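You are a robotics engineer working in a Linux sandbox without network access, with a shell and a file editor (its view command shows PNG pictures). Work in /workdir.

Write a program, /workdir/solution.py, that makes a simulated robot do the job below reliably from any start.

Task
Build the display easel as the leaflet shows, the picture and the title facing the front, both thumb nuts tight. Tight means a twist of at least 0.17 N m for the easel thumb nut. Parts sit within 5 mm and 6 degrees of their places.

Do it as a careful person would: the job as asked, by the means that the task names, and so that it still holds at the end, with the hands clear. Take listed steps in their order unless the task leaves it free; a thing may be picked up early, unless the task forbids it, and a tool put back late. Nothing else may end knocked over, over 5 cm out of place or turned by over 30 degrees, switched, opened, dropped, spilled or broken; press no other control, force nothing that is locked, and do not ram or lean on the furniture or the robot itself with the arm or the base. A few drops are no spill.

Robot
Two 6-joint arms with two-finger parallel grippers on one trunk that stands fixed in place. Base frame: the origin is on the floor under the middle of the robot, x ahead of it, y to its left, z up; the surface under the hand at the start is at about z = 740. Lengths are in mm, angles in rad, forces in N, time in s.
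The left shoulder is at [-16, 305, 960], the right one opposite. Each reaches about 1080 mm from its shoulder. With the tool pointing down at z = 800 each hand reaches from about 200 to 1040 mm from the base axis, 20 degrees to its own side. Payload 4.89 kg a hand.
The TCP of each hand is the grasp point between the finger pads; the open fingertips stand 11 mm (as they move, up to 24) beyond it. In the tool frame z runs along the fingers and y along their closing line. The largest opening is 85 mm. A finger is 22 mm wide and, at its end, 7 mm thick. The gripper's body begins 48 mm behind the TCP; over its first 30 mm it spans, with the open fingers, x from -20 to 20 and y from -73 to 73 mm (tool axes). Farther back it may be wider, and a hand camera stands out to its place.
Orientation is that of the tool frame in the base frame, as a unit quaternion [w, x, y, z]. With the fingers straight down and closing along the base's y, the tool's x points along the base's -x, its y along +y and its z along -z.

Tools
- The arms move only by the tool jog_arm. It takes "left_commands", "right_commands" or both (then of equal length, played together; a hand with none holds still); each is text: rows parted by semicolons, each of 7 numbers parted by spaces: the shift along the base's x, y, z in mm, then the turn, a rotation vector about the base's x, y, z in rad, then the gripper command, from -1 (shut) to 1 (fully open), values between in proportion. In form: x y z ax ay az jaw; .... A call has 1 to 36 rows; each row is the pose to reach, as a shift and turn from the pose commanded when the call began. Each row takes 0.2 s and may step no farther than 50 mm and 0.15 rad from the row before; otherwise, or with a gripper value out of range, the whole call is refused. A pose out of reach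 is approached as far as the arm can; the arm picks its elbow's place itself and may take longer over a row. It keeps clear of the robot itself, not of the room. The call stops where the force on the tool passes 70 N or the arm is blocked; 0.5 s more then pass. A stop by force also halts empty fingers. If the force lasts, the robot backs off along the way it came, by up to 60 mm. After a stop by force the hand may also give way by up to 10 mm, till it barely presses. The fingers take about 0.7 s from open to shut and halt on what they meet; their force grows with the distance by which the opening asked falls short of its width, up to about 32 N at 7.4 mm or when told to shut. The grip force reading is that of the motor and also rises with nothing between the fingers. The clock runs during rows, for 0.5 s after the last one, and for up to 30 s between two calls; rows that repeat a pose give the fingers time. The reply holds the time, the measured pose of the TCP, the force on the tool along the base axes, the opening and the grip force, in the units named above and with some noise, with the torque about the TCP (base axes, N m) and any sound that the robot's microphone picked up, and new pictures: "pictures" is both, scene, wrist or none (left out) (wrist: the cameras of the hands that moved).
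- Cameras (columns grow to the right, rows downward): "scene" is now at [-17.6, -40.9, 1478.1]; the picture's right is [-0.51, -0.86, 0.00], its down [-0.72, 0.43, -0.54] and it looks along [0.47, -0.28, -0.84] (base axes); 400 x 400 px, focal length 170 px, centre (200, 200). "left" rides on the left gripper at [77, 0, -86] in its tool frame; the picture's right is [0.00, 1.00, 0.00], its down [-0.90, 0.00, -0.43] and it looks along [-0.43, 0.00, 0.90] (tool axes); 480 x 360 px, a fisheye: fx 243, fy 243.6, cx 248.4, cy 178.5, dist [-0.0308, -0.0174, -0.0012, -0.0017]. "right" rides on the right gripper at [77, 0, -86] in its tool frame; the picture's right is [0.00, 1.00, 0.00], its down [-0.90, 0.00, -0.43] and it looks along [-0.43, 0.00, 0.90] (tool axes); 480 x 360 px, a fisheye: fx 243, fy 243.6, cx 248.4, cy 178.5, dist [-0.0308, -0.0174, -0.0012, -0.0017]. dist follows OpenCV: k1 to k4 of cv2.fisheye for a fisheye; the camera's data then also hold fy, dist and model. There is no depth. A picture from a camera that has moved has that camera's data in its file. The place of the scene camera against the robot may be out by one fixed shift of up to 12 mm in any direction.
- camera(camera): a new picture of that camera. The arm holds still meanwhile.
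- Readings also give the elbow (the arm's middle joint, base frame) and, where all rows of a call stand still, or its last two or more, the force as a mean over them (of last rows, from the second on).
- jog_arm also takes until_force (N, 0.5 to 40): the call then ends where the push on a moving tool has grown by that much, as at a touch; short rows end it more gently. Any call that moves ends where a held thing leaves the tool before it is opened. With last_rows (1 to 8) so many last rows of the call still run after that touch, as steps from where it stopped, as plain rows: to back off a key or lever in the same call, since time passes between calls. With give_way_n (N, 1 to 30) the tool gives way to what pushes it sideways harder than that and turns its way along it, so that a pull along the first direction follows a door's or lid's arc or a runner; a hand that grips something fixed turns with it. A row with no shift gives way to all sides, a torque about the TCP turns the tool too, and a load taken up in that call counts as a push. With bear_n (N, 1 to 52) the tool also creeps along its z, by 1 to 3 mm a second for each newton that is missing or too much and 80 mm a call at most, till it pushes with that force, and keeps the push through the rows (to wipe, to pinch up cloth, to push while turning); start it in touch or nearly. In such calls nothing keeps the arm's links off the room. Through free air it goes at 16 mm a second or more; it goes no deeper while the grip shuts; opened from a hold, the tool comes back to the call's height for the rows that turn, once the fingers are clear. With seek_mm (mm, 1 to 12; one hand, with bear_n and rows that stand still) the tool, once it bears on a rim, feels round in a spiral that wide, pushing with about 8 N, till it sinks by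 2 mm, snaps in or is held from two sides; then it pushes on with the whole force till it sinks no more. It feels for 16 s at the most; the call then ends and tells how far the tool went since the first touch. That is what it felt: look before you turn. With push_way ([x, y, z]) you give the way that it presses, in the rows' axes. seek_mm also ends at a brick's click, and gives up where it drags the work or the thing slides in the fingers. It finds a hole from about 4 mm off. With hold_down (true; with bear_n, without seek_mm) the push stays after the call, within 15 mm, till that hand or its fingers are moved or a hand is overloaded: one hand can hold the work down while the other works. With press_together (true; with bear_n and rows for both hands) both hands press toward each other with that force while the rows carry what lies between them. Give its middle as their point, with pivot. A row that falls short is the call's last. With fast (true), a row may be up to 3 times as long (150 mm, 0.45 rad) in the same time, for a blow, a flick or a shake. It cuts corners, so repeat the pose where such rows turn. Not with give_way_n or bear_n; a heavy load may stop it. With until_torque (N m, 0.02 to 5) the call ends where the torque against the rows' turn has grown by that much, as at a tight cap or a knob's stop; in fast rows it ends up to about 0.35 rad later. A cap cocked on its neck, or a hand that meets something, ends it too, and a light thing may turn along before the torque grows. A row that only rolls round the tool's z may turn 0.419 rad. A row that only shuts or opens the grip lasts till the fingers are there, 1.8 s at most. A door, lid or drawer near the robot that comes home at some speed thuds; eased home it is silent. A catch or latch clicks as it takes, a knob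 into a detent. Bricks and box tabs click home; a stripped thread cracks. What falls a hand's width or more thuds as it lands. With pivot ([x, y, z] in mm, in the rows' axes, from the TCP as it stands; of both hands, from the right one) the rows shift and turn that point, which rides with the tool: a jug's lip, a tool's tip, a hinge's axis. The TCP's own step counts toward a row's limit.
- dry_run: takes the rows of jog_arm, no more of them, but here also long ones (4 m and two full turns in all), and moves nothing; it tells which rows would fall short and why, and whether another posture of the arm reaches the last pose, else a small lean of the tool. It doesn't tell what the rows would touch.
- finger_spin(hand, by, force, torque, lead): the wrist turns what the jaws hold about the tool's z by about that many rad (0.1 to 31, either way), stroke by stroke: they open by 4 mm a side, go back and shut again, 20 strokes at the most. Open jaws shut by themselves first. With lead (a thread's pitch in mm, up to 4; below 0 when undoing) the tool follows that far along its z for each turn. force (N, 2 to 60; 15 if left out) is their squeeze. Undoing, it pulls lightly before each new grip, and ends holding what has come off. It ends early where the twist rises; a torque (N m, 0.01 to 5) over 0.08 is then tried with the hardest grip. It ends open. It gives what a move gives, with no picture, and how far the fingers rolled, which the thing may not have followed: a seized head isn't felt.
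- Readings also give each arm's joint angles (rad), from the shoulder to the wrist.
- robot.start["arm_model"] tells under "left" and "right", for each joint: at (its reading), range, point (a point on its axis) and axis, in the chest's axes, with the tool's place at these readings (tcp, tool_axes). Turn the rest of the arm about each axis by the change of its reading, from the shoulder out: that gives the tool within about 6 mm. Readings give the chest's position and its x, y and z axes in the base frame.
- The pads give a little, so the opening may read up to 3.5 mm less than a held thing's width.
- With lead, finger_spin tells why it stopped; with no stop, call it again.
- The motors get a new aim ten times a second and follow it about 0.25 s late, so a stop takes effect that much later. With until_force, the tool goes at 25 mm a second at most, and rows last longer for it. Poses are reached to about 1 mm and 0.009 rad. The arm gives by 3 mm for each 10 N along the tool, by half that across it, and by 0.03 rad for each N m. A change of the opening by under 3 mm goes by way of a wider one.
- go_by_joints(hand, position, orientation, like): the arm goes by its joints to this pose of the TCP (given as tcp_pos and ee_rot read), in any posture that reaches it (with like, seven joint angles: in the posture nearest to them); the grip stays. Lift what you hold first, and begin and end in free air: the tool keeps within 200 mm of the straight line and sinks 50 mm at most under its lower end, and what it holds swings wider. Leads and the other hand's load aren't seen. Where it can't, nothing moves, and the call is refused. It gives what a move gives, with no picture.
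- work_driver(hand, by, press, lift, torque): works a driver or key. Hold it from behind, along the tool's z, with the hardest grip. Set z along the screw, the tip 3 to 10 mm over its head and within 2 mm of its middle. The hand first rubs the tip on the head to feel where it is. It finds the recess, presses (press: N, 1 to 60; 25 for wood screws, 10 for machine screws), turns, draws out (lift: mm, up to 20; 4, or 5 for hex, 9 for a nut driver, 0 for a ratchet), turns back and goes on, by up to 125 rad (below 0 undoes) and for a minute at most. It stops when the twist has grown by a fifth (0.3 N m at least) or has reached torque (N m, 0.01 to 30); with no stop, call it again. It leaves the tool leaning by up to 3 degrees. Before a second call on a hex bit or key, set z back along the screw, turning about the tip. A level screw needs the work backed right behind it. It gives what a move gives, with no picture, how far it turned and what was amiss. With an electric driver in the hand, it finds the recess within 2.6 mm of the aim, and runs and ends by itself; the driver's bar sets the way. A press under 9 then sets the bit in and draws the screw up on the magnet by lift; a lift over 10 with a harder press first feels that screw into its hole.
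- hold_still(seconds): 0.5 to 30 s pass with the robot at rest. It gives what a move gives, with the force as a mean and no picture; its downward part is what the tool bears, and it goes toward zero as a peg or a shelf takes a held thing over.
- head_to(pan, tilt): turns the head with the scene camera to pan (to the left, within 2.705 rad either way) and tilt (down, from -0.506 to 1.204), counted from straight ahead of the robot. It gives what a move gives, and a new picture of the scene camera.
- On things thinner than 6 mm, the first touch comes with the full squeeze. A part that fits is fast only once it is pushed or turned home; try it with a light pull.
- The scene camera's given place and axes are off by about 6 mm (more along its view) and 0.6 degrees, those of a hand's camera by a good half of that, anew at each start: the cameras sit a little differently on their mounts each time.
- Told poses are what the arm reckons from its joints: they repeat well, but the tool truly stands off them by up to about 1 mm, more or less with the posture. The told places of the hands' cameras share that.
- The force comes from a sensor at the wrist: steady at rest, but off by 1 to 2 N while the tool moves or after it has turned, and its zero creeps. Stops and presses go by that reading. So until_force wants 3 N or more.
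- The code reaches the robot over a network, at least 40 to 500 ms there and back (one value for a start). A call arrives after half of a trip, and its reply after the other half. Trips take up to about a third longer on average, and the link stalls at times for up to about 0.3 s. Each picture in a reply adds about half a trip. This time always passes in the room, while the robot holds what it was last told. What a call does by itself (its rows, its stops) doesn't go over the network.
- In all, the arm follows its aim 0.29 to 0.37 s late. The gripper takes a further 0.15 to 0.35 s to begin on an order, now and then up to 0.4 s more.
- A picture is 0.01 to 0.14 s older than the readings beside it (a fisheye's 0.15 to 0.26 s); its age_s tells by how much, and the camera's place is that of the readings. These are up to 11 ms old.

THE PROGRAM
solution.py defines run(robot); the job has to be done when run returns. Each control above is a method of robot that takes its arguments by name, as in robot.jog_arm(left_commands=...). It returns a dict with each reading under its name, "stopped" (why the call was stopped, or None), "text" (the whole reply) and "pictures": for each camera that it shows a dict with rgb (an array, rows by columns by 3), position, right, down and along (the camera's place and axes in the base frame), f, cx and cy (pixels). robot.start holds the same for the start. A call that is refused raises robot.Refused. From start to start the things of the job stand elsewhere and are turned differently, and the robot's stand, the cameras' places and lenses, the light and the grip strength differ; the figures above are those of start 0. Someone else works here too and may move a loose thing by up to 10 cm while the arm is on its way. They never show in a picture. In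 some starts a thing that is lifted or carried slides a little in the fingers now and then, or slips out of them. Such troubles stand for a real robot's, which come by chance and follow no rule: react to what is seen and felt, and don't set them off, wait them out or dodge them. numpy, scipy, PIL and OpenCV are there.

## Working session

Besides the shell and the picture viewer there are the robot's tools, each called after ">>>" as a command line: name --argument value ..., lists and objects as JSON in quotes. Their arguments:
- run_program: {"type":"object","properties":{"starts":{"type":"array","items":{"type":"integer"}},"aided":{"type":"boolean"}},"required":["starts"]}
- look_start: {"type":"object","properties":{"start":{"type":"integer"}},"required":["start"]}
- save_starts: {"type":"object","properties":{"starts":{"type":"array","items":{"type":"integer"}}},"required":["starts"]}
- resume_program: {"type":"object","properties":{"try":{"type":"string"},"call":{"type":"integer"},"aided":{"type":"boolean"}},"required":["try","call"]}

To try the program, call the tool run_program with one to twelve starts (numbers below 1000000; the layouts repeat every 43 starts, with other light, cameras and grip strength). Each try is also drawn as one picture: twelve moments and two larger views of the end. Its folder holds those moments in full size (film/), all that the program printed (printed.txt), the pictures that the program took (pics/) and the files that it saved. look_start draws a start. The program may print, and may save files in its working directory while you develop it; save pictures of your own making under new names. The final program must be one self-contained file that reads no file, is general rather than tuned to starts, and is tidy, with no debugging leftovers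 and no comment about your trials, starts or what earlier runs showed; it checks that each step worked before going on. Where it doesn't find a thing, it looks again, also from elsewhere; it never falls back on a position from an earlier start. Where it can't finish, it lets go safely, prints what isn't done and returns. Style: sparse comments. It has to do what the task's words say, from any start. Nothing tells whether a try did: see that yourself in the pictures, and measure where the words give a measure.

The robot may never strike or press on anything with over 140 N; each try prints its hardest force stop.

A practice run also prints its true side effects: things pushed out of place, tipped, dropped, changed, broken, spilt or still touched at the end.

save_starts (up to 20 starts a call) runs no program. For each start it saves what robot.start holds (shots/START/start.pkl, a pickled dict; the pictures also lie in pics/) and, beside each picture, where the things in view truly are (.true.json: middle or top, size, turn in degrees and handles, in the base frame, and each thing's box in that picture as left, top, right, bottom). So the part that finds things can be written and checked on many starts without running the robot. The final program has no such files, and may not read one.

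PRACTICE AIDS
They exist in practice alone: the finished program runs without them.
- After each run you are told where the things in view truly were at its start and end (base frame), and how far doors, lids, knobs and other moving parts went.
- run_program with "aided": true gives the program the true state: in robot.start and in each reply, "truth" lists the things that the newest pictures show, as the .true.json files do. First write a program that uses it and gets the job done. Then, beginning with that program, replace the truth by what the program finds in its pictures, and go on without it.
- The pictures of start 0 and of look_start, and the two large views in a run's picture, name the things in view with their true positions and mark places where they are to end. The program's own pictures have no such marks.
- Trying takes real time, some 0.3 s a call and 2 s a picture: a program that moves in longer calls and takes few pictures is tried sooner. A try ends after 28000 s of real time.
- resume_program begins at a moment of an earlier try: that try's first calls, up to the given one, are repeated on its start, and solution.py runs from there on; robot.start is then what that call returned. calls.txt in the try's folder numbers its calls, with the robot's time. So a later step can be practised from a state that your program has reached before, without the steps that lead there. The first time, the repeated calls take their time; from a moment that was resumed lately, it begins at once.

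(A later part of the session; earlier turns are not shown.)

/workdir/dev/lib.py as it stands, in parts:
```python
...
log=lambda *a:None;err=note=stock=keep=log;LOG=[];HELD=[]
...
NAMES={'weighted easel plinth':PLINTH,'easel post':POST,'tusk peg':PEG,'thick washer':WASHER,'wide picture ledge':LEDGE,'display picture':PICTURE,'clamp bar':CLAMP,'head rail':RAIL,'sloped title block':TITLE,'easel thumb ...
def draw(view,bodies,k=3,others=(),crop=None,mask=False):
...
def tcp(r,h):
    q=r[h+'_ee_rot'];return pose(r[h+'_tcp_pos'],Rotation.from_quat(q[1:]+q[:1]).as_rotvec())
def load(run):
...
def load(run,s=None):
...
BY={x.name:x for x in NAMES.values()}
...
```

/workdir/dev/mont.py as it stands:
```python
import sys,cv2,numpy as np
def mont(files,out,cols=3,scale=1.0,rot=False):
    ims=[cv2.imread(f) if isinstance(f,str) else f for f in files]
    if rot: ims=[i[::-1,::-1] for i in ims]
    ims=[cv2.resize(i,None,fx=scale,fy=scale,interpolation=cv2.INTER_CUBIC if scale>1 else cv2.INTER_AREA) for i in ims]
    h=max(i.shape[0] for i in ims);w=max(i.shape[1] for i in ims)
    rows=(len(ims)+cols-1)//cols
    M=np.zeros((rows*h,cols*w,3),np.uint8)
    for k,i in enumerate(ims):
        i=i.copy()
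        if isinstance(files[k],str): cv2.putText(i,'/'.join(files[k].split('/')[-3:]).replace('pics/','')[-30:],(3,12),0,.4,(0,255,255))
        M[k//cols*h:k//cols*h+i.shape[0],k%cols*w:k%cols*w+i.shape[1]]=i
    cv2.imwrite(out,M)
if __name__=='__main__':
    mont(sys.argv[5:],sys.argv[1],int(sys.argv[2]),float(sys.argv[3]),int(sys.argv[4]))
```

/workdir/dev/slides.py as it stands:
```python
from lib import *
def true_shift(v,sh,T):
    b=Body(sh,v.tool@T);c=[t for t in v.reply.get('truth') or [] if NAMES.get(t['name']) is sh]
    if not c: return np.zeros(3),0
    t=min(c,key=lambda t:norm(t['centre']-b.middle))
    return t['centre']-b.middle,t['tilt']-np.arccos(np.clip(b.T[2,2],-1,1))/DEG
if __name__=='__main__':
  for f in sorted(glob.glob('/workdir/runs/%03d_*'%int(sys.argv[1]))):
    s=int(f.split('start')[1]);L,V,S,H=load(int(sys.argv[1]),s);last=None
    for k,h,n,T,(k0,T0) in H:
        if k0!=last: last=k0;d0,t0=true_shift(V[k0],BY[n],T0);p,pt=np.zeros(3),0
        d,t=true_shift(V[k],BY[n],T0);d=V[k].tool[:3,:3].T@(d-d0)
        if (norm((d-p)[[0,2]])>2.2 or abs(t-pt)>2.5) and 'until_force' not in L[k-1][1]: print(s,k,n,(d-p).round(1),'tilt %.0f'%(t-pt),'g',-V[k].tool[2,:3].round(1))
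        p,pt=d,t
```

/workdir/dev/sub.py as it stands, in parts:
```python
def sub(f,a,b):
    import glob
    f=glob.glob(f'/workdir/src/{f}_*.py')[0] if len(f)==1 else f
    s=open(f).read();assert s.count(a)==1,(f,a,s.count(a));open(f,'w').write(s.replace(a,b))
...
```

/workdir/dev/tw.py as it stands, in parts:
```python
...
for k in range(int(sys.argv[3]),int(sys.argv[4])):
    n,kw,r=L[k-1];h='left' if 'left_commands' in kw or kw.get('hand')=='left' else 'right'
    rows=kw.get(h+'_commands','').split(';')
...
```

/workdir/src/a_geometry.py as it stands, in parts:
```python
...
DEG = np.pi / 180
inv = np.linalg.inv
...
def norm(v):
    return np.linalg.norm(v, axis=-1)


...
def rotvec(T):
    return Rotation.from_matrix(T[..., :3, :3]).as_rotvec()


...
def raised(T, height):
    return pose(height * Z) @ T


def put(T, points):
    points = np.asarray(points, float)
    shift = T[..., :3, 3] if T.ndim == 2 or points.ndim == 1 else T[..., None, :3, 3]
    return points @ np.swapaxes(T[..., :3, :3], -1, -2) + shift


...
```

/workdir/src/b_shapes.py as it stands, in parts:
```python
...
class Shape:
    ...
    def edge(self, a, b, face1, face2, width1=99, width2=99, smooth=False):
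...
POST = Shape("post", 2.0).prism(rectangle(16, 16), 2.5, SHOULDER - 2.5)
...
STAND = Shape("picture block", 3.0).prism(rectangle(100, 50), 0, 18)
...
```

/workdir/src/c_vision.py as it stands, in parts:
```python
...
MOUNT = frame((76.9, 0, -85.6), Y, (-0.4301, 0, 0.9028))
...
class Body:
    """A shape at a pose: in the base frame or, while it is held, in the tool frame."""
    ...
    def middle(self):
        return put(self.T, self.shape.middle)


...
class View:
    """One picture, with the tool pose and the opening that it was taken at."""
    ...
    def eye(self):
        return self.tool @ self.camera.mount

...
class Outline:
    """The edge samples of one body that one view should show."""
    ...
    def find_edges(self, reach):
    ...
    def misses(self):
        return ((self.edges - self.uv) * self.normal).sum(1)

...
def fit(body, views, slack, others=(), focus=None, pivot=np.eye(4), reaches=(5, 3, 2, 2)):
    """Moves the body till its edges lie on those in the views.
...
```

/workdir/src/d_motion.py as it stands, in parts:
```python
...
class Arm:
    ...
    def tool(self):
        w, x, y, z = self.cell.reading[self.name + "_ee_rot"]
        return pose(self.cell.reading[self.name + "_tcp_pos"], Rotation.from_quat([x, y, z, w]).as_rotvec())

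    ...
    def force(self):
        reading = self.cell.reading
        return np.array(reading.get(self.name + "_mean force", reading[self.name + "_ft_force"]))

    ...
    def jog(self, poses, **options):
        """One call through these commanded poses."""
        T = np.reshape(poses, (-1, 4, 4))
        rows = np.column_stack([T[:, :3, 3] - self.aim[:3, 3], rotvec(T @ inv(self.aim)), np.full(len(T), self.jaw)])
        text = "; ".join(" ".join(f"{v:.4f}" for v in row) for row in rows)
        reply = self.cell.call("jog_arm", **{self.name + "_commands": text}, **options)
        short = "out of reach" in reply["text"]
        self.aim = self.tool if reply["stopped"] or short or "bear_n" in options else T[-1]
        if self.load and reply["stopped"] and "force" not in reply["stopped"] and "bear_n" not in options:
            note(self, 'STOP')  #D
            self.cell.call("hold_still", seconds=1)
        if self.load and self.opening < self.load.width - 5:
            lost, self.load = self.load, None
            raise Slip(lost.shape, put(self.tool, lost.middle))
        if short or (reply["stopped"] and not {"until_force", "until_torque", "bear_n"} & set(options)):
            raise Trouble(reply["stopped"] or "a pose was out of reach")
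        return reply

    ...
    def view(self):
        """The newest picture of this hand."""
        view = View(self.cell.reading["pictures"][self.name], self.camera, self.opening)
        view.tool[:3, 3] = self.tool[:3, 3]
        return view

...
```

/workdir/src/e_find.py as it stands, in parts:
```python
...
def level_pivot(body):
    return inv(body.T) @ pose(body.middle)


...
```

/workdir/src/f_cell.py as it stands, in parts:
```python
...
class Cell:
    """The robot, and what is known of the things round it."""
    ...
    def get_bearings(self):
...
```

```bash
cd /workdir/dev; cat lib.py; cat t_held.py; cat > dabf.py <<'E'
from lib import *
L,V,S,H=load(int(sys.argv[1]),int(sys.argv[2]))
P=S[3]['built'][0][1]
for k in range(int(sys.argv[3]),int(sys.argv[4])):
    n,kw,r=L[k-1];h='left' if 'left_commands' in kw or kw.get('hand')=='left' else 'right'
    if kw.get('until_force')==5:
        p=L[k-2][2]
        print(k,put(inv(P),r[h+'_tcp_pos']),'d',P[:3,:3].T@np.subtract(r[h+'_tcp_pos'],p[h+'_tcp_pos']),'F',P[:3,:3].T@np.subtract(r[h+'_ft_force'],p[h+'_ft_force']),'M',1000*P[:3,:3].T@np.subtract(r[h+'_moment'],p[h+'_moment']))
E
python3 dabf.py 20 16 66 212
```

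```text
import glob,sys,pickle,os
sys.path.insert(0,'/workdir/dev')
for _f in sorted(glob.glob('/workdir/src/[a-y]_*.py')): exec(compile(open(_f).read(),_f,'exec'))
from mont import mont
log=lambda *a:None;err=note=stock=keep=log;LOG=[];HELD=[]
np.set_printoptions(suppress=True,precision=2,linewidth=160)
NAMES={'weighted easel plinth':PLINTH,'easel post':POST,'tusk peg':PEG,'thick washer':WASHER,'wide picture ledge':LEDGE,'display picture':PICTURE,'clamp bar':CLAMP,'head rail':RAIL,'sloped title block':TITLE,'easel thumb nut':NUT,'grooved picture block':STAND}
def draw(view,bodies,k=3,others=(),crop=None,mask=False):
    im=(255*(view.data['rgb'][...,::-1]/255.)**.75).astype(np.uint8)
    if mask: im[~view.clear,0]=160
    im=cv2.resize(im,None,fx=k,fy=k,interpolation=cv2.INTER_CUBIC);U=[]
    for b in bodies:
        o=Outline(b,view,list(others)+list(bodies))
        for u in o.uv:
            x,y=((u+.5)*k).astype(int); im[y:y+(2 if k>2 else 1),x:x+(2 if k>2 else 1)]=(0,255,0)
        U.append(o.uv)
    if crop and len(U[0]):
        c=np.clip((U[0].mean(0)*k).astype(int),crop,[im.shape[1]-crop,im.shape[0]-crop]); im=im[c[1]-crop:c[1]+crop,c[0]-crop:c[0]+crop]
    return im
def start(s): return pickle.load(open(f'/workdir/shots/{s}/start.pkl','rb'))
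def backproject(view,uv):
    d=view.data;x=(uv[0]-d['cx'])/d['f'];y=(uv[1]-d['cy'])/d['fy'];r=np.hypot(x,y);t=r;k=d['dist']
    for _ in range(20): t=r/(1+k[0]*t**2+k[1]*t**4+k[2]*t**6+k[3]*t**8)
    return view.eye[:3,:3]@np.array([x/r*np.sin(t),y/r*np.sin(t),np.cos(t)])
def tcp(r,h):
    q=r[h+'_ee_rot'];return pose(r[h+'_tcp_pos'],Rotation.from_quat(q[1:]+q[:1]).as_rotvec())
def load(run):
    st,L=pickle.load(open(glob.glob(f'/workdir/runs/{run:03d}_*/log.pkl')[0],'rb'))[:2]
    cams={h:Camera(MOUNT) for h in('right','left')};V={}
    for k,r in enumerate([st]+[l[2] for l in L]):
        for h in cams:
            if h in (r.get('pictures') or {}):
                v=View(r['pictures'][h],cams[h],r[h+'_grip_width']);v.tool[:3,3]=r[h+'_tcp_pos'];v.hand=h;v.reply=r;V[k if k else h]=v
    if 'left' in V and 'right' in V:
        for h in cams: calibrate(cams[h],[V[h]])
        find_table([View(st['pictures']['scene'],Camera(np.eye(4))),V['right'],V['left']])
        for h in cams: calibrate(cams[h],[v for v in list(V.values())[:8] if v.hand==h and v.opening>84])
    return st,L,V
def load(run,s=None):
    st,L,S,H=pickle.load(open(glob.glob(f'/workdir/runs/{run:03d}_start{"*" if s is None else s}/log.pkl')[0],'rb'))
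    cams={h:Camera(MOUNT) for h in('right','left')};V={}
    for c,a in zip(cams.values(),list(S.values())[0]['arms']): c.mount,c.gain=a[2:]
    for k,r in enumerate([st]+[l[2] for l in L]):
        for h in cams:
            if h in (r.get('pictures') or {}) and h+'_tcp_pos' in r:
                v=View(r['pictures'][h],cams[h],r[h+'_grip_width']);v.tool[:3,3]=r[h+'_tcp_pos'];v.hand=h;v.reply=r;V[k if k else h]=v
    return L,V,S,H
BY={x.name:x for x in NAMES.values()}
def cell_at(run,s,call):
    st,L,S,H=pickle.load(open(f'/workdir/runs/{run:03d}_start{s}/log.pkl','rb'))
    class R:
        start=st
        class Refused(Exception): pass
    c=Cell(R);x=[v for v in S.values() if v['call']<=call][-1];c.reading=L[call-1][2]
    c.furnish(Body(TABLE,x['table']),Body(LEAFLET,x['leaflet']))
    c.loose=[Body(BY[n],T) for n,T in x['loose']];c.built=[Body(BY[n],T) for n,T in x['built']];c.plinth=c.built[0];c.site=x['site']
    for a,v in zip(c.arms,x['arms']): a.aim,a.jaw,a.camera.mount,a.camera.gain=v;a.aim=a.tool
    return c
import lib
from lib import *
from slides import true_shift
from types import SimpleNamespace as NS
rng=np.random.default_rng(0);E={}
for run,s,kmax in eval(sys.argv[1]):
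    L,V,S,H=load(run,s);last=None
    for k,h,n,T,(k0,T0) in H:
        if k>kmax: break
        st=[x for x in S.values() if x['call']<=k];built=[Body(BY[a],b) for a,b in st[-1]['built']] if st else []
        if k0!=last:
            last=k0;arm=NS(name=h,opening=V[k0].opening,tool=V[k0].tool,view=lambda:V[k0],cell=NS(built=built));arm.load=Load(BY[n],T0,arm,None);arm.load.first=0;d0,_=true_shift(V[k0],BY[n],T0)
        see_load(arm,V[k]);keepT=arm.load.T;d,t=true_shift(V[k],BY[n],keepT);D=pose(-15*Z)@keepT@inv(T0)@pose(15*Z)
        if n in sys.argv[2:] or norm(d-d0)>2.5: print(s,k,n,'moved',D[[0,2],3].round(1),'%.1f'%(rotvec(D)[1]/DEG),'err',(d-d0).round(1),'tilt %.0f m%.2f'%(true_shift(V[k],BY[n],T0)[1],arm.load.match))
        for dz in (2,5):
            g=-V[k].tool[2,:3];arm.load.T=pose(-dz*g*[1,0,1])@keepT;see_load(arm,V[k])
            E.setdefault((n,dz),[]).append(norm(put(arm.load.T,BY[n].corners)-put(keepT,BY[n].corners)).max())
        arm.load.T=keepT
for k,v in E.items(): print(k,len(v),np.percentile(v,[50,80,100]).round(1),end='; ')
69 [-87.93 -15.86 140.01] d [ 0.08  0.35 -7.  ] F [-2.04  0.31  0.7 ] M [ 210.84   35.31 -280.  ]
73 [-88.09 -14.   138.51] d [-0.13  0.06 -8.8 ] F [-0.21  1.73  0.8 ] M [303.21  16.16  20.  ]
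78 [-87.29 -17.01 140.11] d [-0.06 -0.13 -7.2 ] F [-0.75 -0.28  1.1 ] M [ 64.24 -29.56 -50.  ]
81 [-86.85 -15.03 139.91] d [ 0.19  0.07 -6.6 ] F [-0.01  1.17  0.9 ] M [ 7.33 66.68 40.  ]
84 [-89.11 -16.4  139.81] d [ 0.01 -0.32 -6.7 ] F [-1.04 -0.07  0.6 ] M [  37.12  -71.57 -110.  ]
87 [-86.48 -16.6  140.01] d [ 0.03 -0.09 -6.7 ] F [-0.06 -0.13  0.8 ] M [126.42   4.1   40.  ]
90 [-88.38 -14.64 140.01] d [ 0.   0.  -6.2] F [-0.37  1.57  1.3 ] M [-114.6   21.6  -30. ]
94 [-87.72 -16.42 139.91] d [-0.08 -0.35 -6.3 ] F [-0.33 -0.55  0.6 ] M [142.74 -11.19 -20.  ]
97 [-87.21 -12.61 137.11] d [-0.56  0.65 -9.2 ] F [-1.25  1.35  0.5 ] M [175.13 160.71  40.  ]
101 [-88.75 -17.97 140.11] d [ 0.03 -0.09 -7.5 ] F [-0.57  0.96  1.9 ] M [-139.27    1.81  -40.  ]
104 [-85.39 -16.09 139.91] d [ 0.  0. -7.] F [0.65 0.56 0.5 ] M [ 63.61  87.49 140.  ]
107 [-89.26 -15.71 140.01] d [ 0.39 -0.18 -6.3 ] F [-0.84  0.54  1.1 ] M [-30.58 -32.63 -60.  ]
110 [-87.11 -17.79 140.11] d [-0.35  0.08 -6.5 ] F [1.7  0.31 1.8 ] M [-48.55 131.31 220.  ]
113 [-88.19 -12.86 136.91] d [ 0.32  0.86 -9.6 ] F [0.01 2.56 1.7 ] M [52.81 30.19  0.  ]
117 [-87.36 -15.96 139.91] d [ 0.   0.  -6.8] F [0.02 0.22 1.1 ] M [14.27 47.92 20.  ]
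128 [-140.44 -128.46   29.91] d [  0.53   0.3  -23.6 ] F [0.87 0.53 0.7 ] M [-199.02   -9.62  -10.  ]
144 [-88.12 -13.05 143.01] d [-0.03  0.09 -6.1 ] F [-1.21  0.09  0.5 ] M [ 242.45   36.34 -180.  ]
149 [-87.93 -10.95 140.21] d [ 0.    0.85 -8.7 ] F [ 1.07  1.14 -0.2 ] M [ 61.16  65.26 110.  ]
154 [-87.4  -14.7  143.11] d [-0.07  0.19 -6.1 ] F [0.52 0.62 1.9 ] M [-71.17  48.32  70.  ]
158 [-86.72 -11.36 140.61] d [-0.08  1.36 -8.1 ] F [-2.36  1.47  0.3 ] M [260.57 160.32 -30.  ]
162 [-88.92 -14.62 143.01] d [-0.27 -0.42 -6.3 ] F [0.14 0.48 1.6 ] M [-29.16  21.2   50.  ]
165 [-86.74 -13.6  143.21] d [ 0.   0.  -5.7] F [0.75 0.28 0.8 ] M [76.45 81.58 80.  ]
171 [-88.84 -12.25 140.31] d [ 0.75  1.13 -8.8 ] F [0.24 1.37 0.6 ] M [165.99 -45.24   0.  ]
177 [-87.87 -11.99 139.91] d [-0.59  1.59 -9.  ] F [ 1.32  1.34 -0.4 ] M [183.1  110.35 160.  ]
183 [-87.63 -12.34 139.81] d [-0.3  -0.64 -9.7 ] F [ 0.1  -1.14  1.5 ] M [-34.68  93.79  50.  ]
187 [-88.89 -15.57 143.11] d [ 0.54 -0.01 -6.1 ] F [-0.8  -0.72  0.5 ] M [ 212.49 -113.34  -90.  ]
190 [-85.78 -13.89 142.91] d [-0.28 -0.1  -6.9 ] F [-0.75  0.58  1.2 ] M [-147.23   52.18   -0.  ]
196 [-90.5  -13.82 143.11] d [-0.12 -0.26 -6.7 ] F [-0.08  0.5   1.2 ] M [11.82 25.69  0.  ]
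200 [-86.56 -16.1  143.31] d [ 0.19  0.07 -6.8 ] F [-0.43  0.59  1.4 ] M [-62.19 -33.66 -40.  ]
204 [-88.08 -12.29 140.01] d [  1.23  -0.72 -10.3 ] F [-0.7   0.17 -0.5 ] M [  34.68  -93.79 -110.  ]
208 [-87.99 -13.11 119.21] d [ -0.32   1.16 -30.8 ] F [ 0.75  1.13 -1.2 ] M [-77.08  35.47 120.  ]
```

```bash
cd /workdir; cat src/c_vision.py
```

```text
# ---------------------------------------------------------------- seeing

MOUNT = frame((76.9, 0, -85.6), Y, (-0.4301, 0, 0.9028))
BLUE = np.array([0.43, 0.57, 0.70])
# Shadows only scale the table's colour, so steps along it count less than steps across it.
CHANNELS = frame((0, 0, 0), X, BLUE)[:3, :3] * [1.6, 1.6, 0.6]


def tip_reach(opening):
    """How far the fingertips stand beyond the TCP."""
    return np.sqrt(57.5 ** 2 - (opening / 2 - 5.6) ** 2) - 33


def gripper_knee(opening):
    """Where the outer linkage of a finger bends, as the tool's y and z."""
    angle = 0.68 - 0.8 * opening / 85.2
    return 30.6 + 31.7 * np.cos(angle), -83.5 + 31.7 * np.sin(angle)


class Body:
    """A shape at a pose: in the base frame or, while it is held, in the tool frame."""

    def __init__(self, shape, T, held=False):
        self.shape, self.T, self.held = shape, T, held
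        self.match = self.seen = self.quality = 0.0

    def place(self, view):
        return view.tool @ self.T if self.held else self.T

    @property
    def middle(self):
        return put(self.T, self.shape.middle)


class Camera:
    def __init__(self, mount):
        self.told = self.mount = mount
        self.gain = np.ones(3)


class View:
    """One picture, with the tool pose and the opening that it was taken at."""

    def __init__(self, data, camera, opening=None):
        self.data, self.camera, self.opening = data, camera, opening
        self.tool = frame(data["position"], data["right"], data["along"]) @ inv(camera.told)
        self.height, self.width = data["rgb"].shape[:2]
        self._slopes = self._gaps = self._clear = None

    @property
    def eye(self):
        return self.tool @ self.camera.mount

    @property
    def colours(self):
        return (self.data["rgb"] * self.camera.gain).astype(np.float32)

    def project(self, points):
        eye, d = self.eye, self.data
        x, y, z = np.moveaxis((points - eye[:3, 3]) @ eye[:3, :3], -1, 0)
        if d.get("model") == "fisheye":
            r = np.sqrt(x * x + y * y) + 1e-9
            t = np.minimum(np.arctan2(r, z), 1.45)
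            k, t2 = d["dist"], t * t
            scale = t * (1 + t2 * (k[0] + t2 * (k[1] + t2 * (k[2] + t2 * k[3])))) / r
        else:
            scale = 1 / np.maximum(z, 1.0)
        return np.stack([d["cx"] + d["f"] * x * scale, d["cy"] + d.get("fy", d["f"]) * y * scale], -1) - 0.5

    def pixels(self, uv):
        return (np.clip(uv[..., 1] + 0.5, 0, self.height - 1).astype(np.intp),
                np.clip(uv[..., 0] + 0.5, 0, self.width - 1).astype(np.intp))

    @property
    def clear(self):
        """The pixels that show neither the rim of the lens nor the gripper."""
        if self._clear is None:
            mask = np.zeros((self.height, self.width), np.uint8)
            mask[3:-3, 3:-3] = 1
            if self.data.get("model") == "fisheye":
                rows, columns = np.indices(mask.shape)
                mask[np.hypot(columns - self.data["cx"], rows - self.data["cy"]) > self.data["f"]] = 0
            if self.opening is not None:
                for solid in gripper_solids(self.opening):
                    between = solid[:, None] + (solid - solid[:, None]) * np.array([0, .25, .5])[:, None, None, None]
                    uv = self.project(put(self.tool, between.reshape(-1, 3)))
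                    cv2.fillConvexPoly(mask, cv2.convexHull(np.round(uv).astype(np.int32)), 0)
                mask = cv2.erode(mask, np.ones((5, 5), np.uint8))
            self._clear = mask > 0
        return self._clear

    @property
    def slopes(self):
        if self._slopes is None:
            image = cv2.GaussianBlur(self.colours @ CHANNELS.astype(np.float32), (0, 0), 0.7)
            light = cv2.blur(cv2.blur(image[..., 2], (41, 41)), (41, 41))[..., None] + 40
            self._slopes = [cv2.Sobel(image, -1, i, 1 - i, scale=1 / 8) / light for i in (1, 0)]
            strength = np.sqrt(sum((s * s).sum(2) for s in self._slopes))
            self.faint = max(0.012, 3.2 * np.percentile(strength[self.clear], 30))
        return self._slopes

    @property
    def gaps(self):
        """For each of eight directions, the distance to the nearest edge that faces that way."""
        if self._gaps is None:
            gx, gy = self.slopes
            xx, yy, xy = (gx * gx).sum(2), (gy * gy).sum(2), (gx * gy).sum(2)
            angle, size = 0.5 * np.arctan2(2 * xy, xx - yy), np.minimum(np.sqrt(xx + yy) / self.faint, 300) * 100
            edges = cv2.Canny((size * np.cos(angle)).astype(np.int16), (size * np.sin(angle)).astype(np.int16),
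                              100, 160, L2gradient=True) > 0
            facing = [edges & (abs(wrap(angle - k * np.pi / 8, np.pi)) < 0.42) for k in range(8)]
            self._gaps = np.array([cv2.distanceTransform((~f).astype(np.uint8), cv2.DIST_L2, 3) for f in facing])
        return self._gaps


def gripper_solids(opening):
    """Corner points of the convex pieces of the gripper that its camera sees."""
    def slab(half, *outline):
        return np.array([(x, y, z) for x in (-half, half) for y, z in outline])

    y, z = opening / 2, tip_reach(opening)
    ky, kz = gripper_knee(opening)
    half = [slab(11.3, (y - 0.3, z), (y + 8, z), (y + 8, z - 38), (y - 0.3, z - 38)),
            slab(8, (y + 7, z - 5), (y + 12.5, z - 7), (y + 14, z - 45), (y + 2, z - 45)),
            slab(10, (y + 2, z - 42), (y + 28, z - 45), (y + 28, z - 56), (y + 2, z - 52)),
            slab(16, (y + 2, z - 41), (y + 12, z - 41), (y + 13, z - 50), (20, -81), (7, -73)),
            slab(14, (y + 19, z - 46), (y + 32, z - 48), (ky + 6, kz - 2), (ky - 6, kz))]
    palm = slab(30, (-10, -57.5), (10, -57.5), (-22, -66), (22, -66), (-22, -80), (22, -80))
    return half + [s * [1, -1, 1] for s in half] + [palm]


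def hidden(points, eye, bodies, view, margin):
    """Which points lie in or behind one of the bodies."""
    out = np.zeros(len(points), bool)
    for body in bodies:
        back = inv(body.place(view))
        start = put(back, eye)
        ray = put(back, points) - start + 1e-9
        for low, high in body.shape.boxes:
            a, b = (low - margin - start) / ray, (high + margin - start) / ray
            enter, leave = np.minimum(a, b).max(1), np.maximum(a, b).min(1)
            out |= (enter < leave) & (enter < 1) & (leave > 0)
    return out


class Outline:
    """The edge samples of one body that one view should show."""

    def __init__(self, body, view, others=(), focus=None):
        self.body, self.view = body, view
        s, T, eye = body.shape.samples, body.place(view), view.eye[:3, 3]
        sight = put(inv(T), eye) - s[:, :3]
        far = norm(sight)
        facing = np.stack([(sight * s[:, 6:9]).sum(1), (sight * s[:, 9:12]).sum(1)], 1) / far[:, None]
        crease = (facing > 0).all(1)
        breadth = np.where(facing > 0, facing * s[:, 12:14] * view.data["f"] / far[:, None], 99).min(1)
        smooth = s[:, 14] > 0
        keep = (facing > 0).any(1) & ~(crease & (smooth | (breadth < 3.5)))
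        if focus is not None:
            keep &= focus(s[:, :3])
        points = put(T, s[:, :3])
        if body.shape is not GRIPPER:
            keep &= view.clear[view.pixels(view.project(points))]
        keep[keep] = ~(hidden(points[keep], eye, [body] * (len(body.shape.boxes) > 1), view, -0.9)
                       | hidden(points[keep], eye, [b for b in others if b is not body], view, 1.2))
        self.kept, self.points, self.tangents = keep, s[keep, :3], s[keep, 3:6]
        self.trace()
        blurred = ~smooth & (breadth > 0.7) & (breadth < 3.5)
        self.weights = np.minimum(1, s[keep, 15] * self.scale / 3) * np.where(blurred[keep], 0.3, 1)

    def trace(self):
        T = self.body.place(self.view)
        self.world = put(T, self.points)
        probes = self.view.project(self.world + 0.01 * np.array([0 * X, X, Y, Z])[:, None])
        self.uv, slope = probes[0], (probes[1:] - probes[0]) / 0.01
        along = np.einsum("kni,nk->ni", slope, self.tangents @ T[:3, :3].T)
        self.scale = norm(along)
        self.along = unit(along)
        self.normal = self.along[:, ::-1] * [-1, 1]
        self.gradient = np.einsum("kni,ni->nk", slope, self.normal)

    def find_edges(self, reach):
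        offsets = np.arange(-reach - 1, reach + 1.1, 0.5)
        uv = (self.uv[:, None] + offsets[:, None] * self.normal[:, None]).astype(np.float32)
        gx, gy = (cv2.remap(s, uv[..., 0], uv[..., 1], cv2.INTER_CUBIC) for s in self.view.slopes)
        across = norm(gx * self.normal[:, :1, None] + gy * self.normal[:, 1:, None])
        askew = norm(gx * self.along[:, :1, None] + gy * self.along[:, 1:, None])[:, 1:-1]
        before, here, after = across[:, :-2], across[:, 1:-1], across[:, 2:]
        peak = (here >= before) & (here > after) & (here > self.view.faint) & (askew < 0.7 * here)
        merit = peak * np.minimum(here, 0.15) ** 0.6 * np.exp(-1.2 * (offsets[1:-1] / reach) ** 2)
        at = np.arange(len(uv)), merit.argmax(1)
        bend = np.minimum(before[at] - 2 * here[at] + after[at], -1e-9)
        offset = offsets[1:-1][at[1]] + np.clip(0.25 * (before[at] - after[at]) / bend, -0.5, 0.5)
        self.edges = self.uv + offset[:, None] * self.normal
        self.sharp = peak[at] * np.minimum(1, here[at] / (3 * self.view.faint))

    def misses(self):
        return ((self.edges - self.uv) * self.normal).sum(1)

    def lever(self, T):
        """How the samples move across their edges with a small shift and turn of the frame T."""
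        return np.hstack([self.gradient @ T[:3, :3], np.cross(self.world - T[:3, 3], self.gradient) @ T[:3, :3]])


def as_seen(body, view, others):
    """The body's shape, with its edges just where the view shows them."""
    o, shape = Outline(body, view, others), copy.deepcopy(body.shape)
    if len(o.points):
        o.find_edges(3)
        shift = o.gradient * (o.misses() * (o.sharp > 0) / norm(o.gradient) ** 2)[:, None]
        shape.samples[o.kept, :3] += shift @ body.place(view)[:3, :3]
    return shape


def nudge(step):
    return pose(step[..., :3], step[..., 3:])


def fit(body, views, slack, others=(), focus=None, pivot=np.eye(4), reaches=(5, 3, 2, 2)):
    """Moves the body till its edges lie on those in the views.

    slack is how far its pose may be out, as shifts and turns of the pivot, a frame on the body.
    """
    start, step = body.T, np.zeros(6)
    stiffness = np.diag(1 / (np.asarray(slack, float) ** 2 + 1e-12))
    body.match = body.seen = body.quality = 0.0
    for reach in reaches:
        outlines = [o for o in (Outline(body, v, others, focus) for v in views) if len(o.points)]
        if not outlines:
            return body
        for o in outlines:
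            o.find_edges(reach)
        for _ in range(2):
            H, g = stiffness.copy(), -stiffness @ step
            for o in outlines:
                miss, J = o.misses(), o.lever(body.place(o.view) @ pivot)
                w = o.weights * o.sharp / (1 + (miss / (0.3 * reach)) ** 2) ** 1.5
                H, g = H + J.T @ (J * w[:, None]), g + J.T @ (w * miss)
            step = step + np.linalg.solve(H, g)
            body.T = start @ pivot @ nudge(step) @ inv(pivot)
            for o in outlines:
                o.trace()
    body.seen = sum(o.weights.sum() for o in outlines)
    body.match = sum(o.weights[(o.sharp > 0) & (abs(o.misses()) < 1)].sum() for o in outlines) / (body.seen + 1e-9)
    body.quality = sum((o.weights * np.sqrt(o.sharp) / (1 + (o.misses() / 0.8) ** 2)).sum()
                       for o in outlines) / (body.seen + 1e-9)
    return body


def search(body, views, spans, slack, others=(), focus=None, pivot=np.eye(4), tries=3):
    """Like fit, for a pose that may be far out. spans: {axis 0 to 5 of the pivot: (how far, step)}."""
    grid = np.array(list(itertools.product(*[np.arange(-round(far / by), round(far / by) + 1)
                                             for far, by in spans.values()])))
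    steps = np.zeros((len(grid), 6))
    steps[:, list(spans)] = grid * [by for _, by in spans.values()]
    changes, score = pivot @ nudge(steps) @ inv(pivot), np.zeros(len(grid))
    for o in (Outline(body, v, others, focus) for v in views):
        every = slice(None, None, 1 + len(o.points) // 160)
        at = o.view.pixels(o.view.project(put(body.place(o.view) @ changes, o.points[every])))
        way = np.round(np.arctan2(o.normal[every, 1], o.normal[every, 0]) / (np.pi / 8)).astype(int) % 8
        near = np.where(o.view.clear[at], 1 / (1 + (np.minimum(o.view.gaps[(way,) + at], 99) / 2) ** 2), 0.3)
        score += near @ o.weights[every] * every.step
    best = None
    for _ in range(tries):
        k = score.argmax()
        score[abs(grid - grid[k]).max(1) <= 1] = -1
        trial = Body(body.shape, body.T @ changes[k], body.held)
        fit(trial, views, slack, [b for b in others if b is not body], focus, pivot, (3, 2, 2))
        if best is None or trial.quality > best.quality:
            best = trial
    vars(body).update(vars(best))
    return body


def refit(body, views, spans, slack, others=(), pivot=np.eye(4), doubt=0.08):
    """A copy of the body as the views show it: far from where it was only if that fits clearly better."""
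    others = [b for b in others if b is not body]
    near = fit(Body(body.shape, body.T, body.held), views, slack, others, pivot=pivot, reaches=(3, 2, 2))
    far = search(Body(body.shape, body.T, body.held), views, spans, slack, others, pivot=pivot)
    return far if far.quality > near.quality + doubt and far.seen > 0.5 * near.seen else near
```

```bash
cd /workdir/dev; cat mont.py; cat slides.py | head -20; cat > v1.py <<'E'
from lib import *
from types import SimpleNamespace as NS
ims=[]
for s,k0,k in((16,63,66),(27,12,15),(38,43,46)):
    L,V,S,H=load(20,s)
    h=[x for x in H if x[0]==k][0];k0,T0=h[4]
    b=Body(POST,T0,True)
    for kk in(k0,k):
        im=draw(V[kk],[b],3)
        ims.append(im[0:900,500:1000])
    del L,V
cv2.imwrite('/workdir/tmp/a.png',cv2.resize(np.hstack(ims),None,fx=.66,fy=.66,interpolation=cv2.INTER_AREA))
E
python3 v1.py
```

```text
import sys,cv2,numpy as np
def mont(files,out,cols=3,scale=1.0,rot=False):
    ims=[cv2.imread(f) if isinstance(f,str) else f for f in files]
    if rot: ims=[i[::-1,::-1] for i in ims]
    ims=[cv2.resize(i,None,fx=scale,fy=scale,interpolation=cv2.INTER_CUBIC if scale>1 else cv2.INTER_AREA) for i in ims]
    h=max(i.shape[0] for i in ims);w=max(i.shape[1] for i in ims)
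    rows=(len(ims)+cols-1)//cols
    M=np.zeros((rows*h,cols*w,3),np.uint8)
    for k,i in enumerate(ims):
        i=i.copy()
        if isinstance(files[k],str): cv2.putText(i,'/'.join(files[k].split('/')[-3:]).replace('pics/','')[-30:],(3,12),0,.4,(0,255,255))
        M[k//cols*h:k//cols*h+i.shape[0],k%cols*w:k%cols*w+i.shape[1]]=i
    cv2.imwrite(out,M)
if __name__=='__main__':
    mont(sys.argv[5:],sys.argv[1],int(sys.argv[2]),float(sys.argv[3]),int(sys.argv[4]))
from lib import *
def true_shift(v,sh,T):
    b=Body(sh,v.tool@T);c=[t for t in v.reply.get('truth') or [] if NAMES.get(t['name']) is sh]
    if not c: return np.zeros(3),0
    t=min(c,key=lambda t:norm(t['centre']-b.middle))
    return t['centre']-b.middle,t['tilt']-np.arccos(np.clip(b.T[2,2],-1,1))/DEG
if __name__=='__main__':
  for f in sorted(glob.glob('/workdir/runs/%03d_*'%int(sys.argv[1]))):
    s=int(f.split('start')[1]);L,V,S,H=load(int(sys.argv[1]),s);last=None
    for k,h,n,T,(k0,T0) in H:
        if k0!=last: last=k0;d0,t0=true_shift(V[k0],BY[n],T0);p,pt=np.zeros(3),0
        d,t=true_shift(V[k],BY[n],T0);d=V[k].tool[:3,:3].T@(d-d0)
        if (norm((d-p)[[0,2]])>2.2 or abs(t-pt)>2.5) and 'until_force' not in L[k-1][1]: print(s,k,n,(d-p).round(1),'tilt %.0f'%(t-pt),'g',-V[k].tool[2,:3].round(1))
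        p,pt=d,t
```

View /workdir/tmp/a.png

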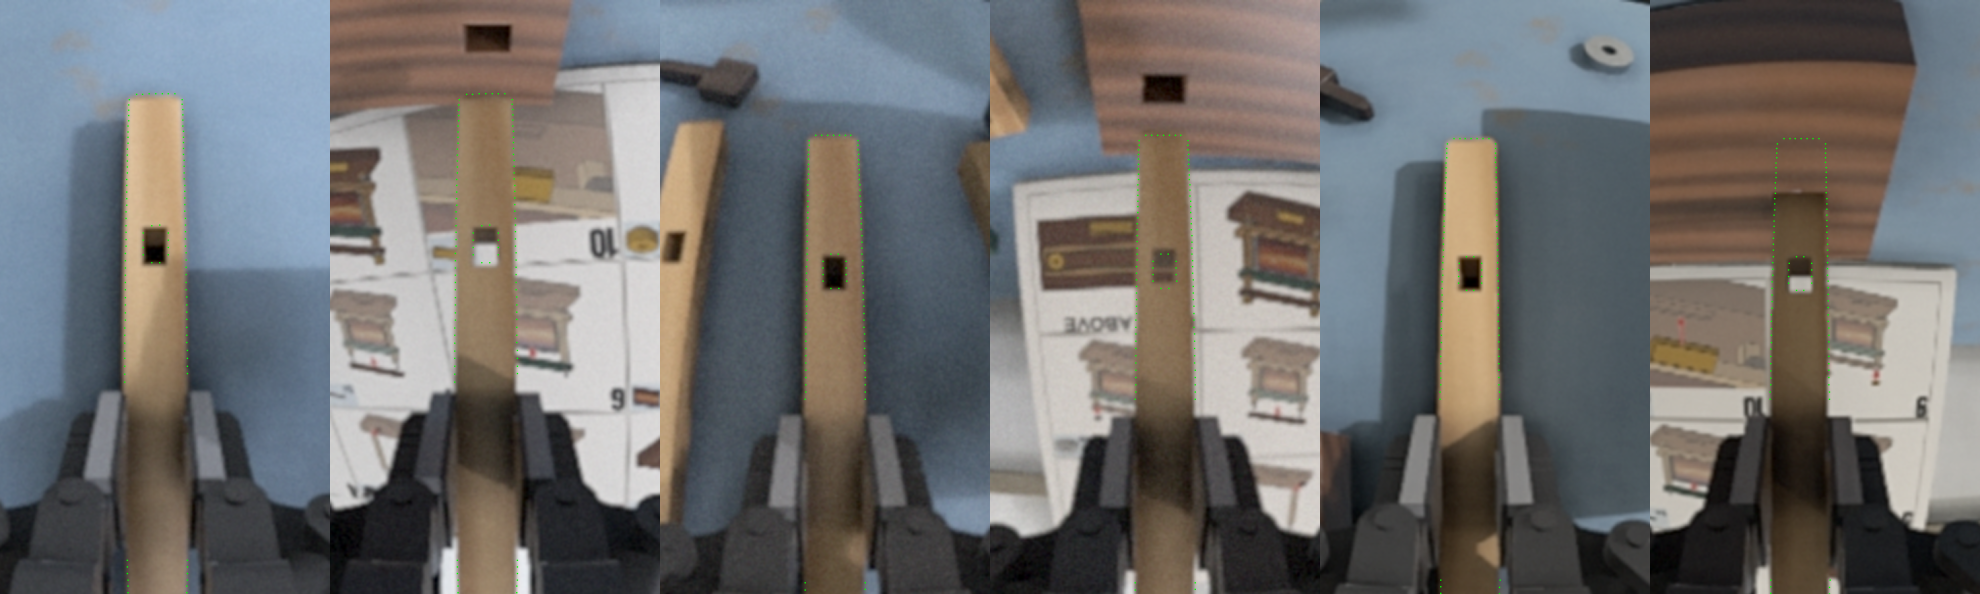

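```bash
cd /workdir/dev; cat > v2.py <<'E'
from lib import *
D=[]
for s in(16,27,38,12,8,3):
    L,V,S,H=load(20,s)
    for k,h,n,T,(k0,T0) in H:
        if n=='post' and 'until_force' not in L[k-1][1] and abs((V[k].tool@T0)[2,2])>.9: D.append((s,k,V[k0],V[k],T0))
    del L,V
for s,k,a,b,T0 in D[::2]:
    out=[]
    for g in(1,1.6,2.2,3):
        w=[]
        for v in(a,b):
            d=dict(v.data);d['rgb']=255*(d['rgb']/255.)**g
            u=View(d,v.camera,v.opening);u.tool=v.tool
            o=Outline(Body(POST,T0,True),u);o.find_edges(3)
            m=(abs(o.points[:,0])>7.9)&(o.sharp>0)&(o.points[:,2]<90)&(o.points[:,2]>20)
            off=o.misses()*np.sign(o.gradient@(u.tool@T0)[:3,0])*np.sign(o.points[:,0])
            w.append(np.median(off[m&(o.points[:,0]>0)])+np.median(off[m&(o.points[:,0]<0)]))
        out.append('%5.2f %5.2f |'%tuple(w))
    print(s,k,*out)
E
python3 v2.py
```

```text
16 40  0.66 -0.17 |  0.13 -0.01 | -0.32  0.01 | -0.75  0.05 |
16 66  0.78 -0.67 |  0.25 -0.48 | -0.23 -0.30 | -0.69 -0.20 |
16 140  0.78  0.13 |  0.27  0.07 | -0.12  0.05 | -0.47  0.13 |
27 15  0.96 -0.52 |  0.37 -0.36 | -0.10 -0.30 | -0.56 -0.17 |
27 75  0.78 -0.50 |  0.13 -0.29 | -0.37 -0.06 | -0.83  0.17 |
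38 28  0.60  0.04 |  0.09  0.14 | -0.32  0.26 | -0.69  0.54 |
38 41  0.75 -0.34 |  0.18 -0.18 | -0.26 -0.01 | -0.66  0.20 |
12 14  0.33 -0.38 |  0.01 -0.25 | -0.28 -0.13 | -0.62 -0.03 |
12 38  0.47 -0.39 |  0.09 -0.23 | -0.22 -0.15 | -0.52 -0.09 |
8 15  0.40 -0.40 | -0.03 -0.20 | -0.37 -0.04 | -0.70  0.08 |
8 27  0.42 -0.29 | -0.00 -0.16 | -0.36 -0.08 | -0.72  0.03 |
3 27  0.44  0.01 |  0.06  0.08 | -0.25  0.13 | -0.55  0.16 |
3 52  0.12 -0.23 | -0.20 -0.19 | -0.46 -0.11 | -0.70  0.02 |
```

```bash
cd /workdir/dev; cat sub.py; cat t_stock.py; cp -r ../src ../tmp/src020; python3 - <<'E'
from sub import *
sub('c','''            self._slopes = [cv2''','''            self.glow = (image[..., 2] + 1) ** GLOW
            self._slopes = [cv2''')
sub('c','''        before, here, after = across[:, :-2], across[:, 1:-1], across[:, 2:]
        peak = (here >= before) & (here > after) & (here > self.view.faint) & (askew < 0.7 * here)
        merit = peak * np.minimum(here, 0.15) ** 0.6''','''        # Light spreads, so that the steepest slope lies a little toward the dark side of an edge.
        placed, across = across * cv2.remap(self.view.glow, uv[..., 0], uv[..., 1], cv2.INTER_CUBIC), across[:, 1:-1]
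        before, here, after = placed[:, :-2], placed[:, 1:-1], placed[:, 2:]
        peak = (here >= before) & (here > after) & (across > self.view.faint) & (askew < 0.7 * across)
        merit = peak * np.minimum(across, 0.15) ** 0.6''')
sub('c','''np.minimum(1, here[at] / (3''','''np.minimum(1, across[at] / (3''')
sub('c','''BLUE = np''','''GLOW = 0.6
BLUE = np''')
E
cat > v2.py <<'E'
import lib
from lib import *
D=[]
for s in(16,27,38,12,8,3):
    L,V,S,H=load(20,s)
    for k,h,n,T,(k0,T0) in H:
        if n=='post' and 'until_force' not in L[k-1][1] and abs((V[k].tool@T0)[2,2])>.9: D.append((s,k,V[k0],V[k],T0))
    del L,V
for s,k,a,b,T0 in D[::2]:
    out=[]
    for g in(0,.4,.7,1):
        w=[];lib.GLOW=g
        for v in(a,b):
            u=View(v.data,v.camera,v.opening);u.tool=v.tool
            o=Outline(Body(POST,T0,True),u);o.find_edges(3)
            m=(abs(o.points[:,0])>7.9)&(o.sharp>0)&(o.points[:,2]<90)&(o.points[:,2]>20)
            off=o.misses()*np.sign(o.gradient@(u.tool@T0)[:3,0])*np.sign(o.points[:,0])
            w.append(np.median(off[m&(o.points[:,0]>0)])+np.median(off[m&(o.points[:,0]<0)]))
        out.append('%5.2f %5.2f |'%tuple(w))
    print(s,k,*out)
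E
python3 v2.py; grep -n -A22 "^def calibrate" ../src/e_find.py; grep -n -A32 "^def true_up" ../src/e_find.py
```

```text
def sub(f,a,b):
    import glob
    f=glob.glob(f'/workdir/src/{f}_*.py')[0] if len(f)==1 else f
    s=open(f).read();assert s.count(a)==1,(f,a,s.count(a));open(f,'w').write(s.replace(a,b))
def cut(f,a,b,new):
    import glob
    f=glob.glob(f'/workdir/src/{f}_*.py')[0];s=open(f).read();i=s.index(a);j=s.index(b,i) if b else len(s);open(f,'w').write(s[:i]+new+s[j:])
from lib import *
from ba import truth_bodies
from layouts import things
import time
for run,s in eval(sys.argv[1]):
    L,V,S,H=load(run,s);k0=S[0]['call'] if -1 not in S else S[-1]['call'];c=cell_at(run,s,k0);t=time.time();c.loose=[];c.built=[]
    c.take_stock([v for k,v in V.items() if isinstance(k,str) or k<=k0][:8]);B=truth_bodies(things(s%43));K=c.loose+c.built
    ok=lambda f,b: f.shape is b.shape and norm(f.middle-b.middle)<3 and (f.shape in(WASHER,NUT,STAND) or min(apart(f.T@S,b.T)[1] for S in f.shape.likenesses)<.1)
    print(s,len(K),[b.shape.name for b in B if not any(ok(f,b) for f in K)],'%.0fs'%(time.time()-t),end='; ')
16 40  0.66 -0.17 |  0.22 -0.04 | -0.05  0.05 | -0.28  0.06 |
16 66  0.78 -0.67 |  0.35 -0.44 |  0.02 -0.29 | -0.23 -0.14 |
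16 140  0.78  0.13 |  0.34  0.06 |  0.08  0.09 | -0.11  0.18 |
27 15  0.96 -0.52 |  0.48 -0.30 |  0.22 -0.15 | -0.06 -0.06 |
27 75  0.78 -0.50 |  0.24 -0.23 | -0.10 -0.02 | -0.37  0.19 |
38 28  0.60  0.04 |  0.09  0.21 | -0.23  0.27 | -0.49  0.41 |
38 41  0.75 -0.34 |  0.15 -0.06 | -0.18  0.11 | -0.48  0.28 |
12 14  0.33 -0.38 | -0.05 -0.10 | -0.28  0.04 | -0.45  0.17 |
12 38  0.47 -0.39 | -0.02 -0.13 | -0.30  0.04 | -0.51  0.17 |
8 15  0.40 -0.40 | -0.05 -0.08 | -0.30  0.10 | -0.50  0.23 |
8 27  0.42 -0.29 |  0.03 -0.10 | -0.20  0.04 | -0.38  0.18 |
3 27  0.44  0.01 |  0.03  0.23 | -0.22  0.39 | -0.41  0.53 |
3 52  0.12 -0.23 | -0.29 -0.14 | -0.49 -0.10 | -0.64 -0.08 |
7:def calibrate(camera, views):
8-    """Finds how the camera sits on the hand from where it sees the open gripper."""
9-    plain = [View(v.data, Camera(MOUNT)) for v in views]
10-    gripper = Body(GRIPPER, MOUNT @ inv(camera.mount), held=True)
11-    slack = [6, 6, 6, 0.006, 0.006, 0.006]
12-    if camera.mount is MOUNT:
13-        search(gripper, plain[:1], {0: (7, 1), 1: (7, 1), 2: (13.5, 1.5)}, slack, pivot=MOUNT)
14-    fit(gripper, plain, slack, pivot=MOUNT, reaches=(3, 2, 2))
15-    camera.mount = inv(gripper.T) @ MOUNT
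16-
17-
18-def true_up(views, bodies, others):
19-    """Adjusts the hand cameras' mounts and the poses of level bodies together, till all views agree."""
20-    cameras = list(dict.fromkeys(v.camera for v in views))
21-    gripper = Body(GRIPPER, np.eye(4), held=True)
22-    slack = np.r_[[5, 5, 5, 0.007, 0.007, 0.007] * len(cameras), [5, 5, 0.1] * len(bodies), [0.5] * 3 * len(views), 2]
23-    columns = np.split(np.arange(len(slack)), np.cumsum([6] * len(cameras) + [3] * (len(bodies) + len(views))))
24-    at, total = dict(zip(cameras + bodies + views, columns)), np.zeros(len(slack))
25-    for reach in (4, 3, 2, 2, 2):
26-        H, g = np.diag(slack ** -2.0), -total / slack ** 2
27-        for view, body in itertools.product(views, bodies + [gripper]):
28-            o = Outline(body, view, () if body.held else others)
29-            if not len(o.points):
18:def true_up(views, bodies, others):
19-    """Adjusts the hand cameras' mounts and the poses of level bodies together, till all views agree."""
20-    cameras = list(dict.fromkeys(v.camera for v in views))
21-    gripper = Body(GRIPPER, np.eye(4), held=True)
22-    slack = np.r_[[5, 5, 5, 0.007, 0.007, 0.007] * len(cameras), [5, 5, 0.1] * len(bodies), [0.5] * 3 * len(views), 2]
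23-    columns = np.split(np.arange(len(slack)), np.cumsum([6] * len(cameras) + [3] * (len(bodies) + len(views))))
24-    at, total = dict(zip(cameras + bodies + views, columns)), np.zeros(len(slack))
25-    for reach in (4, 3, 2, 2, 2):
26-        H, g = np.diag(slack ** -2.0), -total / slack ** 2
27-        for view, body in itertools.product(views, bodies + [gripper]):
28-            o = Outline(body, view, () if body.held else others)
29-            if not len(o.points):
30-                continue
31-            o.find_edges(reach)
32-            w = o.weights * o.sharp / (1 + (o.misses() / (0.3 * reach)) ** 2) ** 1.5
33-            J = np.zeros((len(w), len(slack)))
34-            J[:, at[view.camera]] = -o.lever(view.eye)
35-            if not body.held:
36-                J[:, at[body]], J[:, at[view]] = o.lever(pose(body.middle))[:, [0, 1, 5]], -o.gradient
37-                J[:, -1] = o.gradient[:, 2]
38-            H, g = H + J.T @ (J * w[:, None]), g + J.T @ (w * o.misses())
39-        step = np.linalg.solve(H, g)
40-        total += step
41-        for camera in cameras:
42-            camera.mount = camera.mount @ nudge(step[at[camera]])
43-        for body in bodies:
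44-            body.T = pose([*step[at[body]][:2], step[-1]]) @ about(body.middle, step[at[body]] * Z) @ body.T
45-        for view in views:
46-            view.tool = pose(step[at[view]]) @ view.tool
47-
48-
49-def from_above(view, plane, half, step):
50-    """The view as a map of a plane, with where the map is valid. Rows run along y and columns along x."""
```

```bash
cd /workdir/dev; cat > t_cal.py <<'E'
import lib
from lib import *
for s in eval(sys.argv[1]):
    st,L,S,H=pickle.load(open(f'/workdir/runs/020_start{s}/log.pkl','rb'))
    for g in(0,.5):
        lib.GLOW=g
        class R:
            start=st
            class Refused(Exception): pass
        c=Cell(R)
        def view(k):
            c.reading=L[k][2];return [a.view() for a in c.arms if a.name in (c.reading.get('pictures') or {})]
        c.overview=lambda:sum((view(k) for k in range(S[-2]['call'])),[])
        c.get_bearings();E=[];M=[];Q=[]
        cam=c.arms[0].camera
        for k in range(S[2]['call'],S[10]['call']):
            x=[v for v in S.values() if v['call']<=k][-1];B=[Body(BY[n],T) for n,T in x['built']+x['loose']]
            for v in view(k):
                if v.opening<30 or k%2: continue
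                for b in B:
                    if b.shape in(STAND,) or (b is not B[0] and b.middle[2]>760): continue
                    t=[t for t in c.reading['truth'] if NAMES.get(t['name']) is b.shape and norm(t['centre']-b.middle)<4]
                    if not t or norm(b.middle-v.eye[:3,3])>300: continue
                    f=fit(Body(b.shape,raised(b.T,c.plinth.T[2,3]-b.T[2,3]) if b.shape is not POST else b.T),[v],[3,3,.1,0,0,.02],[o for o in B if o is not b],pivot=level_pivot(b),reaches=(3,2,2))
                    if f.seen>25 and f.match>.6 and b.shape is not POST: E.append(v.tool[:3,:3].T@((f.middle-t[0]['centre'])*[1,1,0]));M.append(f.match);Q.append(f.quality)
        E=np.array(E)
        print(s,g,len(c.loose+c.built),'mount',(inv(MOUNT)@cam.mount)[:3,3],rotvec(inv(MOUNT)@cam.mount)/DEG,'z %.2f'%(c.plinth.T[2,3]-740),len(E),E.mean(0)[:2],'rms %.2f m %.3f q %.3f'%(np.sqrt((E**2).sum(1).mean()),np.mean(M),np.mean(Q)),flush=True)
    del L
E
python3 t_cal.py '[3,8,12]' > ../tmp/o1 & python3 t_cal.py '[16,27,38]' > ../tmp/o2; wait; cat ../tmp/o1 ../tmp/o2
```

```text
3 0 15 mount [ 1.88 -0.57  0.45] [-0.38 -0.24  0.19] z -0.84 43 [-0.5  -0.39] rms 1.15 m 0.947 q 0.851
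3 0.5 15 mount [ 1.81 -0.35  0.49] [-0.34 -0.21  0.21] z -0.64 43 [-0.46 -0.28] rms 1.00 m 0.941 q 0.851
8 0 15 mount [-0.43 -0.44 -3.96] [ 0.11  0.27 -0.31] z -0.91 42 [-0.14 -0.11] rms 0.86 m 0.909 q 0.830
8 0.5 15 mount [-0.37 -0.2  -3.93] [ 0.16  0.23 -0.33] z -0.90 42 [-0.16 -0.08] rms 0.98 m 0.898 q 0.836
12 0 15 mount [ 2.92 -0.81 -4.56] [-0.1  -0.29  0.21] z -1.54 29 [-0.24 -0.32] rms 1.70 m 0.910 q 0.817
12 0.5 15 mount [ 3.01 -0.57 -4.58] [-0.05 -0.33  0.22] z -1.34 30 [-0.11 -0.24] rms 1.82 m 0.894 q 0.810
16 0 15 mount [1.51 3.11 1.07] [-0.1   0.03  0.28] z -0.56 30 [-0.12  0.05] rms 0.85 m 0.908 q 0.823
16 0.5 15 mount [1.38 3.37 1.04] [-0.02  0.1   0.28] z -0.52 30 [-0.17  0.16] rms 0.83 m 0.907 q 0.847
27 0 15 mount [0.96 0.71 4.34] [ 0.09 -0.24 -0.16] z -0.52 36 [-0.4  -0.05] rms 1.22 m 0.880 q 0.781
27 0.5 15 mount [1.01 0.86 4.4 ] [ 0.1  -0.29 -0.16] z -0.40 37 [-0.5  -0.09] rms 1.21 m 0.881 q 0.811
38 0 15 mount [ 3.3  -3.38 -2.6 ] [-0.05  0.04  0.16] z -0.86 21 [-0.34 -0.1 ] rms 0.75 m 0.905 q 0.824
38 0.5 15 mount [ 3.21 -3.1  -2.61] [0.03 0.08 0.15] z -0.90 21 [-0.42 -0.07] rms 0.76 m 0.900 q 0.813
```

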